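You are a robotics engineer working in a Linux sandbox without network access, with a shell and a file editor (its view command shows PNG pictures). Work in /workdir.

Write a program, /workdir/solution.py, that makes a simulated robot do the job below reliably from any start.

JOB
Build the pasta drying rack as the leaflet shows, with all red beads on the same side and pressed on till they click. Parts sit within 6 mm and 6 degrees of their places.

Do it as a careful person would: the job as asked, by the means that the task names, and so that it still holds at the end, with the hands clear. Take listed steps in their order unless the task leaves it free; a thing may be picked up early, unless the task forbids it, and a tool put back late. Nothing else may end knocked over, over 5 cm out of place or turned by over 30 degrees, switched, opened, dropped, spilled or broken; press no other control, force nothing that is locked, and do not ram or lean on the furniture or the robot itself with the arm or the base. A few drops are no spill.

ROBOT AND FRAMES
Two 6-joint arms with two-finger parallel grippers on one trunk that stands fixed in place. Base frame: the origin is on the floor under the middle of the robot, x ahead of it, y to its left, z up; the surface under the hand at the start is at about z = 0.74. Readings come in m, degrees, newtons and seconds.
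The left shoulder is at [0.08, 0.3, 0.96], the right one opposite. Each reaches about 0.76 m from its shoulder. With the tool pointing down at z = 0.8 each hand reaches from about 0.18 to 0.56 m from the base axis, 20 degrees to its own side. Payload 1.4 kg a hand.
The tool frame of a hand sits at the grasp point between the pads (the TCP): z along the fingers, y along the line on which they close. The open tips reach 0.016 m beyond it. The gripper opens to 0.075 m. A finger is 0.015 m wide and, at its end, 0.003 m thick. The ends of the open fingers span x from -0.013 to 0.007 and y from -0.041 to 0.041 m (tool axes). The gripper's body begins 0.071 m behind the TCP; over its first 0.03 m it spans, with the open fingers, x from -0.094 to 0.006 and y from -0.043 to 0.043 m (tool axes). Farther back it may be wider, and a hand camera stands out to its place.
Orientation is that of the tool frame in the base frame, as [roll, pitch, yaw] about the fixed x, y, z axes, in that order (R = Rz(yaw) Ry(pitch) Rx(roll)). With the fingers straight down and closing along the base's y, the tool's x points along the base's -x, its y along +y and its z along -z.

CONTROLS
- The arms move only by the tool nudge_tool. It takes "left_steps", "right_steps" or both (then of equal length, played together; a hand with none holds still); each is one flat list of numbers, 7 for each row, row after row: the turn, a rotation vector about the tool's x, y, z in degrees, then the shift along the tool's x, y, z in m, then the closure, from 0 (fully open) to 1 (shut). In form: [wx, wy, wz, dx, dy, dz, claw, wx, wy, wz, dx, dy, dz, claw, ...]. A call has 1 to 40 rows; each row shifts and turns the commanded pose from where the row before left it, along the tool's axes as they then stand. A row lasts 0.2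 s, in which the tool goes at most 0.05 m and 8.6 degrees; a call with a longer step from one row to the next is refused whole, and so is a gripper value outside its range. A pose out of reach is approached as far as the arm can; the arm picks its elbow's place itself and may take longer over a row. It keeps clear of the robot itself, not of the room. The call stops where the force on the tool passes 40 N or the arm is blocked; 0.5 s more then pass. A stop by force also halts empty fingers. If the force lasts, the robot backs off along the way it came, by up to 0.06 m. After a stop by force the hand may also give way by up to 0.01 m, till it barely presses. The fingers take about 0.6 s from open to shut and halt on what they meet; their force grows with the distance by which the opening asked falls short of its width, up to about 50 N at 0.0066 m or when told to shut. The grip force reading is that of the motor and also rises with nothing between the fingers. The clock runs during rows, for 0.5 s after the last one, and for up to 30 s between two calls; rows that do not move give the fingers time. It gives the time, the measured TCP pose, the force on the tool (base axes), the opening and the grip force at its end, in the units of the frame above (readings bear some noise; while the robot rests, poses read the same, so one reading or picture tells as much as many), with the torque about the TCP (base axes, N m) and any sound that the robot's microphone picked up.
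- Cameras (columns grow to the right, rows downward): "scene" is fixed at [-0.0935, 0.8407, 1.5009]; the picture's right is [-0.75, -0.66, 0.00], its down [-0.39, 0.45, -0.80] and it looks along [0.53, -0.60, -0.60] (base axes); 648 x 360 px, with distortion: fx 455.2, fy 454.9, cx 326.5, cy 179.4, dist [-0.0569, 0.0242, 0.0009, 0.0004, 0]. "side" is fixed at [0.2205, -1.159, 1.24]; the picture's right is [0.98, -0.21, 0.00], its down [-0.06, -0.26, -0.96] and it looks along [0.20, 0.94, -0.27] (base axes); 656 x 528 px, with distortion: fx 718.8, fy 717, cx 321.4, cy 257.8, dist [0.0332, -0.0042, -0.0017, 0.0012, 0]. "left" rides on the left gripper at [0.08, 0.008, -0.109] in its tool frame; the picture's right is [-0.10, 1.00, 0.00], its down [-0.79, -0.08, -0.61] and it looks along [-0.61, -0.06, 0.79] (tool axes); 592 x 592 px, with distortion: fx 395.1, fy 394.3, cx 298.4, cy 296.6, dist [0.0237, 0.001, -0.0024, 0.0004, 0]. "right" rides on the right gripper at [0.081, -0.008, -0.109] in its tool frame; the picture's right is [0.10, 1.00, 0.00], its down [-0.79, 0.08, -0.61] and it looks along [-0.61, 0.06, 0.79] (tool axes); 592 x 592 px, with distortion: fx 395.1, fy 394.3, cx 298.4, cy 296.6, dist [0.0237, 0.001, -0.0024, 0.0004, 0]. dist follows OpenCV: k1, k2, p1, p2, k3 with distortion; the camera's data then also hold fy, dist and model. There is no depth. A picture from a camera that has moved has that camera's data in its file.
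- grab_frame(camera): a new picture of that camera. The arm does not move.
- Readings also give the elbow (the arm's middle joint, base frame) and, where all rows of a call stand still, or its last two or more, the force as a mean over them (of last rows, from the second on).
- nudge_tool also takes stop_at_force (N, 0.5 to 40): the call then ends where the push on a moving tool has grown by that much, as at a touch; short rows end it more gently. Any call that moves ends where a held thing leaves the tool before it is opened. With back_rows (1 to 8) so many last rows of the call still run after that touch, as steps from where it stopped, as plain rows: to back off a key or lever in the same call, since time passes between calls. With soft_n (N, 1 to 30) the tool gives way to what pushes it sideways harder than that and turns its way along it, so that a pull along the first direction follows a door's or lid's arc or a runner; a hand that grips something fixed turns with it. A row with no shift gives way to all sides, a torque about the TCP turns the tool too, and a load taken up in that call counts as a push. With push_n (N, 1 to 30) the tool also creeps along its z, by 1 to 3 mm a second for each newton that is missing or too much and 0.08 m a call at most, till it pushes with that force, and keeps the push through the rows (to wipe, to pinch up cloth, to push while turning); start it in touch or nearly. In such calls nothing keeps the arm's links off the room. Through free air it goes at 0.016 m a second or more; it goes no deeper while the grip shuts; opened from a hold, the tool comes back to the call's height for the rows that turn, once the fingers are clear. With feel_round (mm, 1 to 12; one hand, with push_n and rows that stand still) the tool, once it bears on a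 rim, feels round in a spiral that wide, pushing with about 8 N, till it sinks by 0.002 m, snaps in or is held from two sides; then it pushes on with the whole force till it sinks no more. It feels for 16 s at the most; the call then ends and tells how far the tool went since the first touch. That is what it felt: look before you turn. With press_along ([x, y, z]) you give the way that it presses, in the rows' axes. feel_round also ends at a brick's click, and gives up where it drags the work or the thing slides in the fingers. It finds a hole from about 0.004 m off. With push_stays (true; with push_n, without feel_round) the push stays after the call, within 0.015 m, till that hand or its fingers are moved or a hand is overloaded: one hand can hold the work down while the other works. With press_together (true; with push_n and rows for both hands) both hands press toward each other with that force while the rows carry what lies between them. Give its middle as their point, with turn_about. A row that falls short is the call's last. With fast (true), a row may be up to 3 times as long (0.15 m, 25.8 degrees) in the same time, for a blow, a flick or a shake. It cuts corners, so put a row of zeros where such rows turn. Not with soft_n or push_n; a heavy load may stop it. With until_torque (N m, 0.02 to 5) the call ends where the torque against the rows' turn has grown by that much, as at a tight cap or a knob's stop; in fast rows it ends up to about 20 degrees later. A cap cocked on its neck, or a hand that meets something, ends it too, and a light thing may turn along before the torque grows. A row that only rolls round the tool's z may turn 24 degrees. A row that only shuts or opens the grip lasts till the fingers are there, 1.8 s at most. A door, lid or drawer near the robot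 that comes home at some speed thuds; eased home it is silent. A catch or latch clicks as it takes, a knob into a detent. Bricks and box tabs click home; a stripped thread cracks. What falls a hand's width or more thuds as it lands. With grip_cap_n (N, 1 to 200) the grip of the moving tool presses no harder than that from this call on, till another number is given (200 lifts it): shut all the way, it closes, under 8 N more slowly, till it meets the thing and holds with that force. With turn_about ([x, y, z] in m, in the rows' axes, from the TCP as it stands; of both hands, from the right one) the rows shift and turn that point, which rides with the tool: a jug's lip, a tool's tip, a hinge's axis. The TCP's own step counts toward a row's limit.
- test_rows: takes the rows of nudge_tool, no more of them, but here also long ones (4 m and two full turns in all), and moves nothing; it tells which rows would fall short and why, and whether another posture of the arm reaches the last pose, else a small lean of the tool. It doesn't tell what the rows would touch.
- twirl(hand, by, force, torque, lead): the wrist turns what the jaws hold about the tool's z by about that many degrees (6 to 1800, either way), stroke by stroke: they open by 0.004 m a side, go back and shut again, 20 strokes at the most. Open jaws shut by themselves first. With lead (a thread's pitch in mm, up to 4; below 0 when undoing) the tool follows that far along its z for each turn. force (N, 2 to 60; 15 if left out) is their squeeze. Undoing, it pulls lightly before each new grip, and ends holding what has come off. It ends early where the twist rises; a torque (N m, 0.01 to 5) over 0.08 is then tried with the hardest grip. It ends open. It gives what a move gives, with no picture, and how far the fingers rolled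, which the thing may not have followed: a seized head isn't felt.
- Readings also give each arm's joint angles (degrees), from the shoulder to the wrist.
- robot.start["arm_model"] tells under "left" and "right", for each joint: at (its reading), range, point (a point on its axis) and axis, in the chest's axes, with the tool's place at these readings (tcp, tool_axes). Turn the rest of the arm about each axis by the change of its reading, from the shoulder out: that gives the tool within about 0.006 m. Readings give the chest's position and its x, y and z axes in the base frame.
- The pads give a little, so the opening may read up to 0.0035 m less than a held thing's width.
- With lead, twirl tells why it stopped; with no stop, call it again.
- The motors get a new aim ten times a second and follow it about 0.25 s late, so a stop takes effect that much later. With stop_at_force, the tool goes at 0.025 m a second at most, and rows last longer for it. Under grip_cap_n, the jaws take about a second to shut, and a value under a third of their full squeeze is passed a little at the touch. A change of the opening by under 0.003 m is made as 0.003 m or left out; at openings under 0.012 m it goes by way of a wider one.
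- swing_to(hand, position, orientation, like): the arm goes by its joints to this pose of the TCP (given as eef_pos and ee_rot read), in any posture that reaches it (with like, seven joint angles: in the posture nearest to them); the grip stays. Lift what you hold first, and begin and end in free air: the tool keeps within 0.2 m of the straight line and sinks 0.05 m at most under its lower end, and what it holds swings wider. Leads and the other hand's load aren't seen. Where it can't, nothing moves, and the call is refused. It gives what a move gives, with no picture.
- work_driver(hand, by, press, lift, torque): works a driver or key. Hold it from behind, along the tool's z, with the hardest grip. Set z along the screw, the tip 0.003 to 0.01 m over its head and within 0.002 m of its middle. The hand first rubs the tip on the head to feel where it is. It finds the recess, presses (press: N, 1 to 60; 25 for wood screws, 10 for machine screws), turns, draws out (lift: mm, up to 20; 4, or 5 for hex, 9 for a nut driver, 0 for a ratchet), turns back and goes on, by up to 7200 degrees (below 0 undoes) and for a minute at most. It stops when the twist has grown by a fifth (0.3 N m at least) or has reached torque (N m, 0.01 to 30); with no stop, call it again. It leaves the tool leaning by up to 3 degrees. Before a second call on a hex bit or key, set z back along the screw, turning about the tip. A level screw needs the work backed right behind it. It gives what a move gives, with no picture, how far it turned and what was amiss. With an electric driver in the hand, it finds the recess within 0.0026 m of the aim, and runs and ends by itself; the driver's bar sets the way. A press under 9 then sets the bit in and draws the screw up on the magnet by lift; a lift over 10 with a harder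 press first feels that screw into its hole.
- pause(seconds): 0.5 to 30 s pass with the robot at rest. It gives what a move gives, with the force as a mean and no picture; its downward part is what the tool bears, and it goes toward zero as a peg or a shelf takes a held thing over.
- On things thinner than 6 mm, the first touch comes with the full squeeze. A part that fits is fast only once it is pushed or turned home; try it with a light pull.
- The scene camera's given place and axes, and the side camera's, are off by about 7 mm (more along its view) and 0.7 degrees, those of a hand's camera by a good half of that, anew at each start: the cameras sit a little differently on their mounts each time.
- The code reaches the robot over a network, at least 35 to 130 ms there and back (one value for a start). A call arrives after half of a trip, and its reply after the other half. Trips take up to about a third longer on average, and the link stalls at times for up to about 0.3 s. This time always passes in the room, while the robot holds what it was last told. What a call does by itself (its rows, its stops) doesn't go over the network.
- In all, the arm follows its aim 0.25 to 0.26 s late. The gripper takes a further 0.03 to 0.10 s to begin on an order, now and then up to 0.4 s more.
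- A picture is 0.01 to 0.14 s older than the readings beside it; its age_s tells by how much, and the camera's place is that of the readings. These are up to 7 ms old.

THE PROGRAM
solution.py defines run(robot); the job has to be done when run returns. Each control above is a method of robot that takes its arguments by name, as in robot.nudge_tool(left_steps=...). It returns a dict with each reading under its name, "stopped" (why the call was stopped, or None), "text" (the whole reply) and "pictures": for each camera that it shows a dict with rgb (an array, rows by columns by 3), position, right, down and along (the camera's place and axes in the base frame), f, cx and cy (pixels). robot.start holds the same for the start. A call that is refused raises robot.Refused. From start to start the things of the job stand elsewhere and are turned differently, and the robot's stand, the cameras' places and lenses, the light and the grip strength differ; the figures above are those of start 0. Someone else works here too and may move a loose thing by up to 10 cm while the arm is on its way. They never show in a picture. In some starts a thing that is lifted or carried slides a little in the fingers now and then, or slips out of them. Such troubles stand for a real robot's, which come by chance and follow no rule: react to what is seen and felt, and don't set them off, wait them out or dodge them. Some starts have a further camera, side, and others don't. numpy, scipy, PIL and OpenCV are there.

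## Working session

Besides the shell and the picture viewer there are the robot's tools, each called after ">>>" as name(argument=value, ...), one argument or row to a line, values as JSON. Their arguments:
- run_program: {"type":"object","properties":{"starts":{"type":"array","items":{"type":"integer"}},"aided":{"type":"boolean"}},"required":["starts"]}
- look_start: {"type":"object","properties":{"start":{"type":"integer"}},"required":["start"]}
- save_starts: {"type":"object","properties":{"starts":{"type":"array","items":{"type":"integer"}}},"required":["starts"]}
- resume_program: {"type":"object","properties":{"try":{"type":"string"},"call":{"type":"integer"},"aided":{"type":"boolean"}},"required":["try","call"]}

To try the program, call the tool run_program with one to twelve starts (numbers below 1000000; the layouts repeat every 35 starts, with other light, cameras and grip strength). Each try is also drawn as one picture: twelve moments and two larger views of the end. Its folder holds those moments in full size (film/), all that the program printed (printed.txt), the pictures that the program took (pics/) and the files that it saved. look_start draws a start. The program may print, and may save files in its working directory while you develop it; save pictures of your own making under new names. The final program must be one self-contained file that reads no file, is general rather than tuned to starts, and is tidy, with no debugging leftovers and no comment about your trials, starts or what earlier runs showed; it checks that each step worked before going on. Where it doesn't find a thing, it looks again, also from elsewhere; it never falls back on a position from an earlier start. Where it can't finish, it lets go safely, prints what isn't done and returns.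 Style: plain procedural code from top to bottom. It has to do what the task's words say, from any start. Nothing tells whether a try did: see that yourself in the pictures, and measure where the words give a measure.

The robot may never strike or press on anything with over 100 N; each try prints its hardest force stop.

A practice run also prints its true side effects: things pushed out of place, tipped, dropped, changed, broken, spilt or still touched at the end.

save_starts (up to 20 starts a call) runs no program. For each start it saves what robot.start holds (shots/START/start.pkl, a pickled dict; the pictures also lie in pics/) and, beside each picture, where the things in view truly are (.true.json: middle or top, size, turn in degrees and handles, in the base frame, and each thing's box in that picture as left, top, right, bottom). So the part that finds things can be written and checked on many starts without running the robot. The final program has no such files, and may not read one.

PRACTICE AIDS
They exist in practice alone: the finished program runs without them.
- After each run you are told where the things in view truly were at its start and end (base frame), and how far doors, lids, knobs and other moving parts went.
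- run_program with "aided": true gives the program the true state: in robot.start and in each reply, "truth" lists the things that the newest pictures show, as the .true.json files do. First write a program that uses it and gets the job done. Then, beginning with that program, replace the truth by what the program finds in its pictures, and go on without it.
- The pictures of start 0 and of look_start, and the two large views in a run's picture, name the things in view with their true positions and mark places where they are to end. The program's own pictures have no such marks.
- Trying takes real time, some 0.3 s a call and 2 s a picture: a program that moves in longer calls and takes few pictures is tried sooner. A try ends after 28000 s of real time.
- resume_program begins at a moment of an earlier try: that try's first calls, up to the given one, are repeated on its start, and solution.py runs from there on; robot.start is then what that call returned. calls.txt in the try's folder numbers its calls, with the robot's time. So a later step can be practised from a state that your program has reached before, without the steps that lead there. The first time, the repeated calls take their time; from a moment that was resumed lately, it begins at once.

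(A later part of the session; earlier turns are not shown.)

```bash
cd /workdir && ls && wc -l src/*.py && cat build.sh && cat solution.py
```

```text
__pycache__
build.sh
bundle.py
cal1.py
cal2.py
cal3.py
cal4.py
cal5.py
cal6.py
cal7.py
coll.py
core.py
dev.py
devtools.py
dry.py
kin.py
kin0.py
mont.py
o.sh
pics
plot.py
refit.py
runs
shots
solution.py
src
start0
sub.py
survey.py
t.py
t2.py
t3.py
tmp
vis0.py
zoom.py
  109 src/a_geometry.py
   95 src/b_arms.py
  182 src/c_belief.py
   76 src/d_shapes.py
   74 src/e_room.py
  215 src/f_vision.py
  137 src/g_motion.py
   56 src/h_travel.py
  162 src/i_finding.py
  132 src/j_looking.py
   93 src/k_handling.py
   57 src/l_uprights.py
   63 src/m_tray.py
   95 src/n_rods.py
 1546 total
#!/bin/bash
cd /workdir; cat src/[a-z]_*.py | sed -e :a -e '/^\n*$/{$d;N;ba' -e '}' > core.py
import sys
sys.path.insert(0,'/workdir')
from dev import *
def job():
    core.insert_rod('rod 5',0);checkpoint('rod')
def run(robot): harness(robot,job,'023_start26/ck_136.pkl')
```

```bash
cd /workdir && cat src/a_*.py src/b_*.py src/c_*.py
```

```text
"""Builds the pasta drying rack: foot, uprights, tray, rods, beads.

A Kalman filter holds the poses of all things together with the errors of the arms and cameras.
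It is fed by fitting the edges of the things' shapes to pictures. Lengths are in m, joint angles in
degrees, poses are 4 x 4 matrices, and twists are (shift, turn in rad).
"""
import itertools
import math

import cv2
import numpy as np
from scipy.spatial import ConvexHull
from scipy.spatial.transform import Rotation

MM = 0.001
DEG = math.pi / 180
TABLE = 0.74
HANDS = ('left', 'right')
OTHER = {'left': 'right', 'right': 'left'}

state = {}      # robot, last reply, covariance, random numbers
arms = {}       # per hand: readings, command, estimated errors
frames = {}     # per thing and camera: parent, pose in the parent, place in the covariance, shape


class Failed(Exception):
    """A step did not work."""


class NoWay(Failed):
    """An arm cannot get to a place; nothing has moved."""


# ---------------------------------------------------------------- geometry

def shift(x, y, z):
    return np.array([[1, 0, 0, x], [0, 1, 0, y], [0, 0, 1, z], [0, 0, 0, 1.0]])


def rot_x(angle):
    c, s = math.cos(angle * DEG), math.sin(angle * DEG)
    return np.array([[1, 0, 0, 0], [0, c, -s, 0], [0, s, c, 0], [0, 0, 0, 1]])


def rot_y(angle):
    c, s = math.cos(angle * DEG), math.sin(angle * DEG)
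    return np.array([[c, 0, s, 0], [0, 1, 0, 0], [-s, 0, c, 0], [0, 0, 0, 1]])


def rot_z(angle):
    c, s = math.cos(angle * DEG), math.sin(angle * DEG)
    return np.array([[c, -s, 0, 0], [s, c, 0, 0], [0, 0, 1, 0], [0, 0, 0, 1]])


def pose(rotation, position):
    out = np.eye(4)
    out[:3, :3], out[:3, 3] = rotation, position
    return out


def inverse(T):
    return pose(T[:3, :3].T, -T[:3, :3].T @ T[:3, 3])


def apply(T, points):
    return np.asarray(points) @ T[:3, :3].T + T[:3, 3]


def length(v):
    return np.linalg.norm(v, axis=-1)


def unit(v):
    return np.asarray(v) / (length(v)[..., None] + 1e-12)


def from_twist(twist):
    return pose(cv2.Rodrigues(np.array(twist[3:], float))[0], twist[:3])


def twist_of(T):
    return np.r_[T[:3, 3], Rotation.from_matrix(T[:3, :3]).as_rotvec()]


def adjoint(T):
    """Turns a twist in the frame T into one in the frame that T is given in."""
    x, y, z = T[:3, 3]
    out = np.zeros((6, 6))
    out[:3, :3] = out[3:, 3:] = T[:3, :3]
    out[:3, 3:] = np.array([[0, -z, y], [z, 0, -x], [-y, x, 0]]) @ T[:3, :3]
    return out


def spread(mm, degrees):
    """Six tolerances or deviations, from one or three in mm and one or three in degrees."""
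    return np.r_[np.ones(3) * mm * MM, np.ones(3) * degrees * DEG]


def heading(T):
    return math.atan2(T[1, 0], T[0, 0]) / DEG


def on_table(x, y, yaw, height=0.0):
    return shift(x, y, TABLE + height) @ rot_z(yaw)


DOWN = rot_y(180)


# ---------------------------------------------------------------- the arms' kinematics

SHOULDER = {'left': shift(0.06, 0.3, 0.96), 'right': shift(0.06, -0.3, 0.96)}
FLANGE = shift(0.1663, 0, -0.044) @ rot_y(90)
LIMITS = np.array([[-148, -88, 2, -88, -88, -118], [148, 118, 175, 88, 88, 118]])
MASSES = ((1, 1.47, (0, 0, 0.132)), (2, 0.98, (0.122, 0, 0.03)), (3, 0.87, (0.066, 0, 0)), (5, 0.7, (0.075, 0, 0)))
STIFFNESS = np.array([80, 80, 80, 18, 18, 18]) * DEG        # N m per degree
BACKLASH = np.array([0.2, 0, 0, 0, 0.09, 0.09])


def mount(hand, as_read):
    return SHOULDER[hand] if as_read else frames[hand + ' mount']['pose']


def links(hand, q, as_read=False):
    """Frames of the joints (base, shoulder, elbow, wrist pitch, wrist yaw, roll) and of the tool."""
    out = [mount(hand, as_read) @ rot_z(q[0])]
    out.append(out[-1] @ shift(0.02, 0, 0) @ rot_y(q[1]))
    out.append(out[-1] @ shift(0, 0, 0.264) @ rot_y(q[2] - 90))
    out.append(out[-1] @ shift(0.245, 0, 0.06) @ rot_y(q[3]))
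    out.append(out[-1] @ shift(0.074, 0, 0) @ rot_z(q[4]))
    out.append(out[-1] @ rot_x(q[5]))
    out.append(out[-1] @ FLANGE)
    return np.array(out)


def tool_at(hand, q, as_read=False):
    return links(hand, q, as_read)[6]


def screws(chain):
    """The twist of each joint, as columns."""
    axes = chain[np.arange(6), :3, [2, 1, 1, 1, 2, 0]]
    return np.vstack([np.cross(chain[:6, :3, 3], axes).T, axes.T])


def joints_for(hand, T, as_read=False):
    """Joint angles for a tool pose, and how far they are from any limit (degrees, or mm of reach)."""
    last = inverse(mount(hand, as_read)) @ T @ inverse(FLANGE)
    base = math.atan2(last[1, 3], last[0, 3]) / DEG
    last = rot_z(-base) @ last
    yaw = math.asin(np.clip(last[1, 0], -1, 1)) / DEG
    pitch = math.atan2(-last[2, 0], last[0, 0])
    roll = math.atan2(-last[1, 2], last[1, 1]) / DEG
    x, z = last[0, 3] - 0.02 - 0.074 * math.cos(pitch), last[2, 3] + 0.074 * math.sin(pitch)
    upper, fore = 0.264, math.hypot(0.245, 0.06)
    bend = math.acos(np.clip((x * x + z * z - upper ** 2 - fore ** 2) / (2 * upper * fore), -1, 1))
    shoulder = (math.atan2(x, z) - math.atan2(fore * math.sin(bend), upper + fore * math.cos(bend))) / DEG
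    elbow = (bend + math.atan2(0.06, 0.245)) / DEG
    q = np.array([base, shoulder, elbow, (pitch / DEG - shoulder - elbow + 270) % 360 - 180, yaw, roll])
    return q, min((q - LIMITS[0]).min(), (LIMITS[1] - q).min(), (upper + fore - math.hypot(x, z)) / MM)


def read_pose(reply, hand):
    return pose(Rotation.from_euler('xyz', reply[hand + '_ee_rot'], degrees=True).as_matrix(), reply[hand + '_eef_pos'])


def read_joints(reply, hand):
    """Joint angles, made finer than they are read by also using the tool's and the elbow's places."""
    a, side = reply[hand + '_joint angles'], 1 if hand == 'right' else -1
    q = np.array([side * a[0], a[1], a[3], a[4], side * (90 - a[5]), side * a[6]])
    chain = links(hand, q, True)
    twists, scale = screws(chain), spread(0.1, 0.04)
    tool = adjoint(inverse(chain[6])) @ twists / scale[:, None]
    elbow = (adjoint(shift(*-chain[2, :3, 3])) @ twists)[:3] * [1, 1, 0, 0, 0, 0] / scale[0]
    misses = np.r_[twist_of(inverse(chain[6]) @ read_pose(reply, hand)) / scale,
                   (reply[hand + '_elbow'] - chain[2, :3, 3]) / scale[0], np.zeros(6)]
    return q + np.linalg.lstsq(np.vstack([tool, elbow, np.eye(6) / scale[3]]), misses, rcond=None)[0] / DEG


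def torques(hand, q):
    """Joint torques from the arm's own weight, and from the load on the tool."""
    chain = links(hand, q)
    twists, own = screws(chain), np.zeros(6)
    for joint, mass, middle in MASSES:
        x, y, _ = apply(chain[joint], middle)
        own[:joint + 1] += twists[:, :joint + 1].T @ [0, 0, -1, -y, x, 0] * mass * 9.81
    point, force = arms[hand]['load']
    return own, twists.T @ np.r_[force, np.cross(apply(chain[6], point), force)]


def error_terms(hand, q):
    """How the joints' true angles depend on the arm's errors: offsets, passing errors, flex."""
    torque = sum(torques(hand, q))
    return np.c_[np.eye(6), np.eye(6), torque * [1, 1, 1, 0, 0, 0], torque * [0, 0, 0, 1, 1, 1]]


def joint_errors(hand, q):
    return error_terms(hand, q) @ arms[hand]['errors'] + arms[hand]['slack']


def true_joints(hand):
    return arms[hand]['q'] + joint_errors(hand, arms[hand]['q'])


# ---------------------------------------------------------------- the belief about arms, cameras and things

PASSING = np.array([0.1, 0.05, 0.05, 0.1, 0.15, 0.1])      # deviation of the joints' passing errors


def grow_belief(deviations):
    """Makes room for more unknowns and tells where they are."""
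    count = len(state['cov'])
    place = slice(count, count + len(deviations))
    state['cov'] = np.pad(state['cov'], (0, len(deviations)))
    state['cov'][place, place] = np.diag(np.square(deviations))
    return place


def put(name, parent, T, deviations, shape=None):
    """Sets a frame's pose in its parent (a frame, a hand or None) and forgets what was known of it."""
    if name not in frames:
        frames[name] = {'place': grow_belief(deviations), 'shape': shape}
    frames[name].update(parent=parent, pose=T, lost=False)
    state['cov'][frames[name]['place']] = state['cov'][:, frames[name]['place']] = 0
    set_play(name, deviations)
    loosen(name, 1)


def set_play(name, deviations, about=np.eye(4)):
    """Tells how a frame may move in its parent, in the axes of a frame given in its own."""
    frames[name]['play'] = adjoint(about) * deviations


def loosen(name, times):
    """Allows for a frame having moved by so many times its play."""
    place, moves = frames[name]['place'], frames[name]['play'] * times
    state['cov'][place, place] += moves @ moves.T


def linearised(name):
    """The pose of a frame or hand in the base frame, and its twist as a function of the unknowns."""
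    if name is None or name in HANDS:
        J = np.zeros((6, len(state['cov'])))
        if name is None:
            return np.eye(4), J
        chain = links(name, true_joints(name))
        J[:, arms[name]['place']] = screws(chain) @ error_terms(name, arms[name]['q']) * DEG
        return chain[6], J + linearised(name + ' mount')[1]
    T, J = linearised(frames[name]['parent'])
    T = T @ frames[name]['pose']
    J[:, frames[name]['place']] += adjoint(T)
    return T, J


def where(name):
    if name is None:
        return np.eye(4)
    if name in HANDS:
        return tool_at(name, true_joints(name))
    return where(frames[name]['parent']) @ frames[name]['pose']


def relative(name, other):
    """The pose of a frame in another, and its twist in its own axes as a function of the unknowns."""
    (T, J), (U, K) = linearised(name), linearised(other)
    return inverse(U) @ T, adjoint(inverse(T)) @ (J - K)


def doubt(name, other, point=np.eye(4)):
    """Deviations of a frame fixed on one thing, relative to another thing."""
    H = adjoint(inverse(point)) @ relative(name, other)[1]
    return np.sqrt(np.diag(H @ state['cov'] @ H.T))


def attach(name, parent):
    """Lets a frame ride on another parent from now on."""
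    T, H = relative(name, parent)
    change = np.eye(len(state['cov']))
    change[frames[name]['place']] = H
    state['cov'] = change @ state['cov'] @ change.T
    frames[name].update(parent=parent, pose=T)


def correct(step):
    for arm in arms.values():
        arm['errors'] = arm['errors'] + step[arm['place']]
    for frame in frames.values():
        frame['pose'] = frame['pose'] @ from_twist(step[frame['place']])


def insist(name, other, T, deviations, point=np.eye(4)):
    """Takes in that a frame fixed on a thing lies at T in another thing, within so much."""
    now, H = relative(name, other)
    miss = -twist_of(inverse(T) @ now @ point)
    H = adjoint(inverse(point)) @ H
    turn = (inverse(T) @ now @ point)[:3, :3]
    H = np.vstack([turn @ H[:3], turn @ H[3:]])
    gain = state['cov'] @ H.T @ np.linalg.inv(H @ state['cov'] @ H.T + np.diag(np.square(deviations)))
    correct(gain @ miss)
    state['cov'] = state['cov'] - gain @ H @ state['cov']


def snapshot():
    return state['cov'].copy(), *({name: dict(entry) for name, entry in table.items()} for table in (arms, frames))


def restore(saved):
    state['cov'] = saved[0].copy()
    for table, entries in zip((arms, frames), saved[1:]):
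        table.clear()
        table.update({name: dict(entry) for name, entry in entries.items()})


def carrier(name):
    """The hand that a frame rides on, or None."""
    while name is not None and name not in HANDS:
        name = frames[name]['parent']
    return name


def family(name):
    """A frame and all that ride on it."""
    return [name] + [part for child, frame in frames.items() if frame['parent'] == name for part in family(child)]


def things():
    return [name for name, frame in frames.items() if frame['shape'] and not frame['lost']]


def posture():
    return {hand: (arm['q'], arm['slack'], arm['width']) for hand, arm in arms.items()}


def set_posture(new):
    """Tells the belief where the arms are, or were for a picture. Joints that moved have new passing errors."""
    for hand, arm in arms.items():
        moved = abs(new[hand][0] - arm['q'])
        arm['q'], arm['slack'], arm['width'] = new[hand]
        keep = np.exp(-np.maximum(moved - 0.04, 0) / [0.5, 3, 3, 3, 1.5, 1.5] - 0.01)
        passing = np.arange(6, 12) + arm['place'].start
        arm['errors'] = arm['errors'] * np.r_[np.ones(6), keep, 1, 1]
        state['cov'][passing] *= keep[:, None]
        state['cov'][:, passing] *= keep
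        state['cov'][passing, passing] += (1 - keep ** 2) * PASSING ** 2


def take_readings(reply, pulsed=False):
    """Takes in a reply. A joint's backlash lies behind its last move, which its command shows unless it was a pulse."""
    state['reply'], new = reply, {}
    for hand, arm in arms.items():
        q = read_joints(reply, hand)
        moved, pull = q - arm['q'], joints_for(hand, arm['command'], True)[0] - q
        slack = np.where((abs(moved) > 0.6) & (not pulsed), -BACKLASH * np.clip(pull / 0.15, -1, 1), arm['slack'] - moved)
        new[hand] = q, slack.clip(-BACKLASH, BACKLASH), reply[hand + '_width']
    set_posture(new)


def begin(robot):
    start = robot.start
    arms.clear()
    frames.clear()
    state.update(robot=robot, reply=start, cov=np.zeros((0, 0)), random=np.random.default_rng(0), lenses={})
    for hand in HANDS:
        arms[hand] = {'q': read_joints(start, hand), 'command': read_pose(start, hand), 'closure': 0.0,
                      'width': start[hand + '_width'], 'slack': np.zeros(6), 'load': (np.zeros(3), np.zeros(3)),
                      'errors': np.r_[np.zeros(12), 0.03, 0.15], 'trim': np.zeros(6), 'extra': np.zeros((2, 6)),
                      'place': grow_belief(np.r_[0.45, 0.15, 0.15, 2.3, 2.3, 2.3, PASSING, 0.01, 0.25])}
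        put(hand + ' mount', None, SHOULDER[hand], spread([1.6, 1.6, 1], [0.17, 0.17, 0]))
        # The readings are zeroed in the home posture: there the offsets turn the tool but don't shift it.
        home = shift(0.4, SHOULDER[hand][1, 3], 0.88)
        shifts = (adjoint(inverse(home)) @ screws(links(hand, joints_for(hand, home @ DOWN)[0])))[:3] * DEG
        change = np.eye(len(state['cov']))
        change[frames[hand + ' mount']['place'], arms[hand]['place']][:3, :6] = -shifts
        state['cov'] = change @ state['cov'] @ change.T
    for camera, picture in start['pictures'].items():
        u, _, v = np.linalg.svd(np.column_stack([picture['right'], picture['down'], picture['along']]))
        T = pose(u @ v, picture['position'])
        state['lenses'][camera] = {key: picture[key] for key in ('f', 'cx', 'cy')}
        state['lenses'][camera].update(fy=picture.get('fy', picture['f']), dist=picture.get('dist', np.zeros(5)),
                                       size=picture['rgb'].shape[1::-1])
        if camera in HANDS:
            put(camera + ' camera', camera, inverse(read_pose(start, camera)) @ T, spread([2.9, 2.9, 6], 0.33))
        else:
            put(camera + ' camera', None, T, spread([7, 7, 12], 0.7))
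```

```bash
cd /workdir && cat src/d_*.py src/e_*.py src/f_*.py
```

```text
# ---------------------------------------------------------------- shapes (given in mm)
# A shape is a list of parts. A part has edges (two ends, the normals of two faces, whether it is a
# crease) and, if it is a solid, the planes of its convex hull and a block around it.

def solid(corners, is_round=False, crease=60):
    corners = np.array(corners, float) * MM
    hull, edges = ConvexHull(corners), []
    for face, ends in enumerate(hull.simplices):
        for skip, neighbour in enumerate(hull.neighbors[face]):
            a, b = hull.equations[face, :3], hull.equations[neighbour, :3]
            if neighbour > face and a @ b < 1 - 1e-7:
                edges.append(np.r_[corners[np.delete(ends, skip)].ravel(), a, b, a @ b < math.cos(crease * DEG)])
    low, high = corners.min(0), corners.max(0)
    return {'edges': np.array(edges), 'planes': np.unique(hull.equations.round(7), axis=0),
            'middle': (low + high) / 2, 'half': (high - low) / 2, 'round': is_round}


def slab(x, y, levels):
    """A solid with a rectangular section around x, y; levels are (z, half length, half width)."""
    return solid([(x + i * a, y + j * b, z) for z, a, b in levels for i in (-1, 1) for j in (-1, 1)])


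def block(x, y, half_x, half_y, low, high):
    return slab(x, y, [(low, half_x, half_y), (high, half_x, half_y)])


def circle(x, radius, y=0, z=0):
    return [(x, y + radius * math.cos(a), z + radius * math.sin(a)) for a in np.arange(24) * math.pi / 12]


def turned(profile):
    """A solid turned about the x axis; the profile is a list of (x, radius)."""
    return solid([point for x, radius in profile for point in circle(x, radius)], True, 50)


def rim(corners, normal):
    """A closed line on a face, such as the mouth of a hole."""
    corners = np.array(corners, float) * MM
    return {'edges': np.array([np.r_[a, b, normal, normal, 1] for a, b in zip(corners, np.roll(corners, -1, 0))])}


def rectangle(x, half_x, half_y, z):
    return rim([(x + i * half_x, j * half_y, z) for i, j in ((1, 1), (1, -1), (-1, -1), (-1, 1))], [0, 0, 1])


SOCKET, SOCKET_TOP, PLATE_TOP = 105, 52, 18
HOLES, HOLE_HEIGHT, BAR_HALF = (-100, -60, -20, 20, 60, 100), 215, 8
ROD_TIP, HEAD_HALF, BEAD_HALF = 250, 10, 10.5

FOOT = [slab(0, 0, [(0, 134.3, 73.7), (16.8, 134.3, 73.7), (PLATE_TOP, 133.1, 72.5)])]
FOOT += [block(x, 0, 19.3, 26.2, PLATE_TOP, SOCKET_TOP) for x in (-SOCKET, SOCKET)]
FOOT += [rectangle(x, 10, 16.7, SOCKET_TOP) for x in (-SOCKET, SOCKET)]
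UPRIGHT = [block(0, 0, 7.8, 14.8, 0, 200.2), block(0, 0, BAR_HALF, 118, 200.2, 229.8)]
UPRIGHT += [rim(circle(side * BAR_HALF, 6.5, y, HOLE_HEIGHT), [side, 0, 0]) for y in HOLES for side in (-1, 1)]
ROD = [turned([(-HEAD_HALF, 6.8), (-5.5, 11.4), (9.3, 11.4), (HEAD_HALF, 10.7)]),
       turned([(HEAD_HALF, 5.9), (ROD_TIP - 1.2, 5.9), (ROD_TIP - 0.2, 4.9)])]
BEAD = [turned([(-10.3, 7), (-5.6, 11.4), (9.9, 11.4), (BEAD_HALF, 10.8)]), rim(circle(10, 6.2), [1, 0, 0])]
TRAY = [dict(block(0, 0, 78, 55, 0, 18), edges=np.zeros((0, 13))),
        rim([(math.copysign(72, math.cos(a)) + 6 * math.cos(a), math.copysign(49, math.sin(a)) + 6 * math.sin(a), 18)
             for a in np.add.outer(np.arange(4) * 90, [1, 30, 60, 89]).ravel() * DEG], [0, 0, 1])]
HOLDER = [block(0, 0, 61.8, 59.7, 0, 11.5)] + [block(x, 0, 16.8, 23.6, 11.5, 36) for x in (-32, 32)]
CRADLE = [block(0, 0, 90.5, 120.5, 0, 4)] + [block(x, 0, 6, 120.5, 4, 20) for x in (-80, 80)]
STRIP = [block(0, 0, 160, 16, 0, 5)]
LEAFLET = [block(0.5, 0, 0.5, 209.5, 2, 301), dict(block(90, 0, 89, 209.5, 2, 200), edges=np.zeros((0, 13)))]

FINGER = ((16, -6, 3), (7, -11, 4), (0, -15, 6), (-10, -23, 9), (-20, -31, 13), (-30, -40, 16), (-40, -50, 20),
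          (-48, -66, 23), (-56, -94, 26), (-71, -94, 26))       # z, least x and thickness, in the tool's frame
HAND_BODY = [block(-44, 0, 52, 46, -110, -67), block(-44, 0, 33, 33, -200, -110)]
FINGERS = {side: [solid([(x, side * y, z) for z, least, thick in levels for x in (least - 2, 8) for y in (-1, thick + 2)])
                  for levels in (FINGER[:7], FINGER[6:])] for side in (-1, 1)}


def solids(shape):
    return [part for part in shape if 'planes' in part]


# ---------------------------------------------------------------- keeping clear of things

ROOM = [block(500, 0, 1500, 1500, 0, 740), block(0, 0, 160, 440, 835, 900), block(-50, 0, 50, 50, 900, 1700)]


def hand_balls(width):
    """Balls (x, y, z, radius) that fill the gripper and its camera, in the tool's frame."""
    balls = [(x, side * (width / 2 / MM + y), z, 1) for z, least, thick in FINGER for side in (-1, 1)
             for x in np.linspace(least, 6, min((6 - least) // 7 + 1, 6)) for y in ((1, thick - 1) if z <= 0 else (1.5,))]
    balls += [(x, y, z, 12) for x in np.linspace(-84, -4, 5) for y in np.linspace(-33, 33, 4) for z in (-79, -95)]
    balls += [(-44, 0, z, 33) for z in range(-110, -210, -20)]
    balls += [(x, 0, -125, 9) for x in range(0, 80, 15)] + [(88, 0, -120, 23)]
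    return np.array(balls) * MM


def moved_balls(T, balls):
    return np.c_[apply(T, balls[:, :3]), balls[:, 3]]


def shape_balls(shape):
    balls = []
    for part in solids(shape):
        radius = part['half'].min()
        axes = [np.linspace(radius - half, half - radius, int((half - radius) / 0.008 + 1.7)) for half in part['half']]
        balls += [np.r_[part['middle'] + point, radius] for point in itertools.product(*axes)]
    return np.array(balls)


def tool_balls(hand, width=None):
    """Balls of the gripper and of what it holds."""
    balls = [hand_balls(arms[hand]['width'] if width is None else width)]
    for name in things():
        if carrier(name) == hand:
            balls.append(moved_balls(inverse(where(hand)) @ where(name), shape_balls(frames[name]['shape'])))
    return np.vstack(balls)


def link_balls(chain):
    shoulder, elbow, wrist = chain[1:4, :3, 3]
    balls = [np.r_[apply(chain[3], [0.074, 0, 0.065]), 0.04], np.r_[wrist, 0.042]]
    balls += [np.r_[elbow + (wrist - elbow) * share, 0.045] for share in np.linspace(0, 0.85, 7)]
    return np.array(balls + [np.r_[shoulder + (elbow - shoulder) * share, 0.05] for share in (0.5, 0.75)])


def arm_balls(hand, q, tool):
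    chain = links(hand, q)
    return np.vstack([moved_balls(chain[6], tool), link_balls(chain)])


def obstacles(hand, ignore=(), other=True):
    """Blocks of all that the hand must not touch, and the balls of the other arm."""
    placed = [(np.eye(4), part) for part in ROOM]
    for name in things():
        if carrier(name) != hand and name not in ignore:
            placed += [(where(name), part) for part in solids(frames[name]['shape'])]
    second = OTHER[hand]
    return {'into': np.array([inverse(T @ shift(*part['middle'])) for T, part in placed]),
            'half': np.array([part['half'] for _, part in placed]),
            'round': np.array([part['round'] for _, part in placed]),
            'arm': arm_balls(second, true_joints(second), hand_balls(arms[second]['width']))[::-2] if other else None}


def clearance(balls, around):
    local = balls[:, :3] @ around['into'][:, :3, :3].transpose(0, 2, 1) + around['into'][:, None, :3, 3]
    local[around['round'], :, 1] = length(local[around['round'], :, 1:])
    local[around['round'], :, 2] = 0
    outside = abs(local) - around['half'][:, None]
    gap = (length(outside.clip(0)) + outside.max(2).clip(None, 0) - balls[:, 3]).min()
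    if around['arm'] is not None:
        mine, theirs = balls[::-2], around['arm']
        gap = min(gap, (length(mine[:, None, :3] - theirs[:, :3]) - mine[:, 3:] - theirs[:, 3]).min() - 0.02)
    return gap


# ---------------------------------------------------------------- fitting shapes to pictures

def take_picture(camera, reply=None):
    rgb = (reply or state['robot'].grab_frame(camera=camera))['pictures'][camera]['rgb']
    return {'camera': camera + ' camera', 'lens': state['lenses'][camera], 'rgb': rgb, 'posture': posture(),
            'tones': np.sqrt(rgb.astype(np.float32) + 10) * 10}


def hues(picture):
    """The picture without its light and shade, for the shiny tray."""
    logs = np.log(picture['rgb'].astype(np.float32) + 10)
    return dict({key: picture[key] for key in ('camera', 'lens', 'rgb', 'posture')},
                tones=cv2.GaussianBlur(logs - logs.mean(2, keepdims=True), (0, 0), 0.8) * 150)


def project(lens, points):
    depth = np.maximum(points[..., 2], 1e-3)
    x, y = (points[..., 0] / depth).clip(-1.5, 1.5), (points[..., 1] / depth).clip(-1.5, 1.5)
    k1, k2, p1, p2, k3 = lens['dist']
    r = x * x + y * y
    gain = 1 + r * (k1 + r * (k2 + r * k3))
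    return np.stack([lens['f'] * (x * gain + 2 * p1 * x * y + p2 * (r + 2 * x * x)) + lens['cx'],
                     lens['fy'] * (y * gain + p1 * (r + 2 * y * y) + 2 * p2 * x * y) + lens['cy']], -1)


def in_picture(lens, pixels):
    return ((pixels > 4) & (pixels < np.array(lens['size']) - 5)).all(-1)


def hand_screens(T, width):
    fingers = [(T @ shift(0, side * width / 2, 0), part) for side in (-1, 1) for part in FINGERS[side]]
    return fingers + [(T, part) for part in HAND_BODY]


def robot_screens(hands=HANDS):
    """The parts of the robot that can hide things: solids with their poses, and balls."""
    placed = [entry for hand in hands for entry in hand_screens(where(hand), arms[hand]['width'])]
    placed += [(np.eye(4), part) for part in ROOM[1:]]
    balls = [link_balls(links(hand, true_joints(hand))) for hand in hands]
    return placed, np.vstack([np.zeros((0, 4))] + balls)


def screens_of(names):
    return [(where(name), part) for name in names for part in solids(frames[name]['shape'])]


def behind_balls(points, eye, balls):
    rays, centres = points - eye, balls[:, :3] - eye
    share = (rays @ centres.T / (rays * rays).sum(1)[:, None]).clip(0, 1)
    return length(share[..., None] * rays[:, None] - centres) < balls[:, 3]


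def hidden(points, eye, placed, balls=np.zeros((0, 4))):
    out = behind_balls(points, eye, balls).any(1)
    if not placed:
        return out
    bounds = np.array([np.r_[apply(T, part['middle']), length(part['half'])] for T, part in placed])
    for (T, part), near in zip(placed, behind_balls(points, eye, bounds).T):
        near &= ~out
        if near.any():
            normals = part['planes'][:, :3] @ T[:3, :3].T
            height = (points[near] - T[:3, 3]) @ normals.T + part['planes'][:, 3] + 3e-4
            rise = (eye - points[near]) @ normals.T
            share = -height / np.where(abs(rise) < 1e-9, 1e-9, rise)
            out[near] = np.where(rise < 0, share, 0).max(1).clip(0) < np.where(rise >= 0, share, 1).min(1).clip(None, 1)
    return out


def edge_points(shape, T, lens, gap=4):
    """Points on the outline and creases of a shape at T in the camera, and the edges' directions there."""
    edges, eye = np.vstack([part['edges'] for part in shape]), inverse(T)[:3, 3]
    first, second = (((eye - edges[:, :3]) * edges[:, i:i + 3]).sum(1) > 0 for i in (6, 9))
    edges = edges[(first != second) | (first & (edges[:, 12] > 0))]
    if not len(edges):
        return np.zeros((0, 3)), np.zeros((0, 3))
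    along, ray = edges[:, 3:6] - edges[:, :3], (edges[:, :3] + edges[:, 3:6]) / 2 - eye
    ends = np.cumsum(np.r_[0, length(np.cross(along, ray)) / (ray * ray).sum(1) * lens['f']])
    marks = np.interp(np.arange(0.1, ends[-1], max(gap, ends[-1] / 700)), ends, np.arange(len(ends)))
    index = marks.astype(int)
    return edges[index, :3] + (marks - index)[:, None] * along[index], unit(along[index])


def edge_pixels(lens, T, points, directions):
    """Pixels of edge points, the edges' normals there, and how the pixels move with the thing's twist."""
    pixels = project(lens, apply(T, points))
    slopes = np.stack([(project(lens, apply(T, points + step * 1e-5)) - pixels) / 1e-5 for step in np.eye(3)], -1)
    tangents = unit(np.einsum('nak,nk->na', slopes, directions))
    return pixels, tangents[:, ::-1] * [-1, 1], np.concatenate([slopes, np.cross(points[:, None], slopes)], 2)


def visible_edges(picture, poses, rest, balls):
    """For things at poses in the camera: their edge points that nothing hides."""
    camera, out = where(picture['camera']), {}
    placed = rest + [(camera @ T, part) for name, T in poses.items() for part in solids(frames[name]['shape'])]
    for name, T in poses.items():
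        points, directions = edge_points(frames[name]['shape'], T, picture['lens'])
        seen = in_picture(picture['lens'], project(picture['lens'], apply(T, points)))
        seen[seen] = ~hidden(apply(camera @ T, points[seen]), camera[:3, 3], placed, balls)
        if seen.sum() >= 8:
            out[name] = points[seen], directions[seen]
    return out


def nearest_edges(picture, pixels, normals, reach):
    """How far along each normal the likeliest edge lies, and how strong it is."""
    if 'sharp' not in picture:
        picture['sharp'] = cv2.GaussianBlur(picture['tones'], (0, 0), 0.7)
    steps, profile = np.arange(-reach - 1, reach + 1.01, 0.5), 0
    for aside in (-1.5, 0, 1.5):
        at = ((pixels + aside * normals[:, ::-1] * [-1, 1])[:, None] + steps[:, None] * normals[:, None]).astype(np.float32)
        profile = profile + cv2.remap(picture['sharp'], at, None, cv2.INTER_LINEAR, borderMode=cv2.BORDER_REPLICATE) / 3
    slope = length(profile[:, 2:] - profile[:, :-2])
    before, here, after, steps = slope[:, :-2], slope[:, 1:-1], slope[:, 2:], steps[2:-2]
    score = np.where((here >= before) & (here > after) & (here > 2), np.sqrt(here) * np.exp(-(steps / reach) ** 2), 0)
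    best = np.arange(len(pixels)), score.argmax(1)
    a, b, c = before[best], here[best], after[best]
    return steps[best[1]] + 0.25 * (a - c) / np.minimum(a - 2 * b + c, -1e-6), np.where(score[best] > 0, b, 0)


def edge_maps(picture, blur):
    """At half size, for eight directions of the normal: how much of an edge there is near each pixel."""
    if blur not in picture:
        if blur == 0:
            soft = cv2.GaussianBlur(picture['tones'], (0, 0), 1.2)
            x, y = (cv2.Sobel(soft, cv2.CV_32F, i, 1 - i, scale=0.125) for i in (1, 0))
            xx, xy, yy = (cv2.resize(cv2.transform(v, np.ones((1, 3))), None, fx=0.5, fy=0.5, interpolation=cv2.INTER_AREA)
                          for v in (x * x, x * y, y * y))
            across = [np.sqrt(abs(xx * math.cos(a) ** 2 + xy * math.sin(2 * a) + yy * math.sin(a) ** 2))
                      for a in np.arange(8) * math.pi / 8]
            picture[0] = np.array([across[i] - across[i - 4] - 0.3 for i in range(8)]).clip(0, 3) / 3
        else:
            picture[blur] = np.array([cv2.GaussianBlur(layer, (0, 0), blur / 2) for layer in edge_maps(picture, 0)])
    return picture[blur]


def rough_fit(picture, pixels, normals, slopes, within):
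    """Searches the unknowns (each of deviation 1) for the place where most edges agree, coarse to fine."""
    keep = state['random'].permutation(len(pixels))[:260]
    pixels, normals, slopes = pixels[keep], normals[keep], slopes[keep]
    sizes, axes = np.linalg.eigh(np.einsum('nam,nak->mk', slopes, slopes) / len(pixels))
    sizes, slopes = np.sqrt(sizes.clip(1e-6)), (slopes @ axes).astype(np.float32)
    layer = np.round(np.arctan2(normals[:, 1], normals[:, 0]) * 8 / math.pi).astype(int) % 8
    best, searched = np.zeros((1, len(sizes))), np.zeros(len(sizes), bool)
    for blur in (6, 3, 3, 1.5, 1.5):
        if blur < min(sizes.max(), within):
            wanted = sizes > blur / 2
            reach = np.where(searched, np.minimum(1, blur * 1.2 / sizes), np.minimum(1.3, within / sizes)) * wanted
            tries = np.repeat(best, (1500 if searched.any() else 4000) // len(best), 0)
            tries = np.vstack([best, tries + state['random'].normal(size=tries.shape) * reach]).astype(np.float32)
            maps = edge_maps(picture, blur)
            x, y = (((pixels[:, i] + 0.5 + tries @ slopes[:, i].T) / 2).astype(int).clip(0, maps.shape[2 - i] - 1) for i in (0, 1))
            score = maps[layer, y, x].mean(1) * (1 - 0.006 * (tries ** 2).sum(1))
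            best, searched = tries[np.argsort(-score)[:20]], searched | wanted
    return axes @ best[0]


def fit(picture, names, within=100):
    """Fits things to a picture within what the belief allows. Tells the share of each one's edges that
    are found, and gives the step of the unknowns and the loss of covariance that the fit stands for."""
    names = [name for name in names if not frames[name]['lost']]
    if not names:
        return {}, None, None
    links_to = [relative(name, picture['camera']) for name in names]
    H = np.vstack([J for _, J in links_to])
    sizes, axes = np.linalg.eigh(H @ state['cov'] @ H.T)
    sizes = np.sqrt(sizes.clip(1e-12))
    moves = dict(zip(names, (axes * sizes).reshape(len(names), 6, -1)))
    robot, balls = robot_screens()
    rest = robot + screens_of(name for name in things() if name not in names)
    found = np.zeros(len(sizes))
    for reach in (0, 5, 3, 2, 1.5, 1.5):
        poses = {name: T @ from_twist(moves[name] @ found) for name, (T, _) in zip(names, links_to)}
        if reach in (0, 5, 2):
            edges = visible_edges(picture, poses, rest, balls)
        if not edges:
            return {}, None, None
        parts = [edge_pixels(picture['lens'], poses[name], *edges[name]) for name in edges]
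        pixels, normals = (np.vstack([part[i] for part in parts]) for i in (0, 1))
        slopes = np.vstack([part[2] @ moves[name] for part, name in zip(parts, edges)])
        owner = np.repeat(np.arange(len(parts)), [len(part[0]) for part in parts])
        if reach == 0:
            found = rough_fit(picture, pixels, normals, slopes, within)
            continue
        offset, strength = nearest_edges(picture, pixels, normals, reach)
        slopes, step = np.einsum('na,nam->nm', normals, slopes), np.zeros(len(found))
        trust = (np.minimum(strength, 8) / 8) ** 2 / (0.6 ** 2 * np.maximum(1, np.bincount(owner) / 20))[owner]
        for width in (reach / 2, reach / 3, reach / 4, reach / 4):
            weight = trust / (1 + ((offset - slopes @ step) / width) ** 2)
            information = slopes.T @ (slopes * weight[:, None]) + np.eye(len(found))
            step = np.linalg.solve(information, slopes.T @ (weight * offset) - found)
        found = found + step
    agrees = (abs(offset - slopes @ step) < 0.7) & (strength > 0)
    shares = {name: (agrees[owner == i].mean(), (owner == i).sum()) for i, name in enumerate(edges)}
    gain = state['cov'] @ H.T @ (axes / sizes)
    return shares, gain @ found, gain @ (np.eye(len(found)) - np.linalg.inv(information)) @ gain.T


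def overall(shares):
    return sum(share * count for share, count in shares.values()) / (sum(count for _, count in shares.values()) + 5)


def observe(picture, names, least=0.5, within=100):
    """Takes what a picture shows of these things into the belief. Gives the shares of the first fit."""
    shares, step, loss = fit(picture, names, within)
    good = [name for name, (share, _) in shares.items() if share >= least]
    if overall(shares) < least - 0.1:
        return {name: (0, count) for name, (_, count) in shares.items()}
    if good and len(good) < len(shares):
        shares.update(observe(picture, good, least, within))
    elif good:
        correct(step)
        state['cov'] = state['cov'] - loss
    return shares
```

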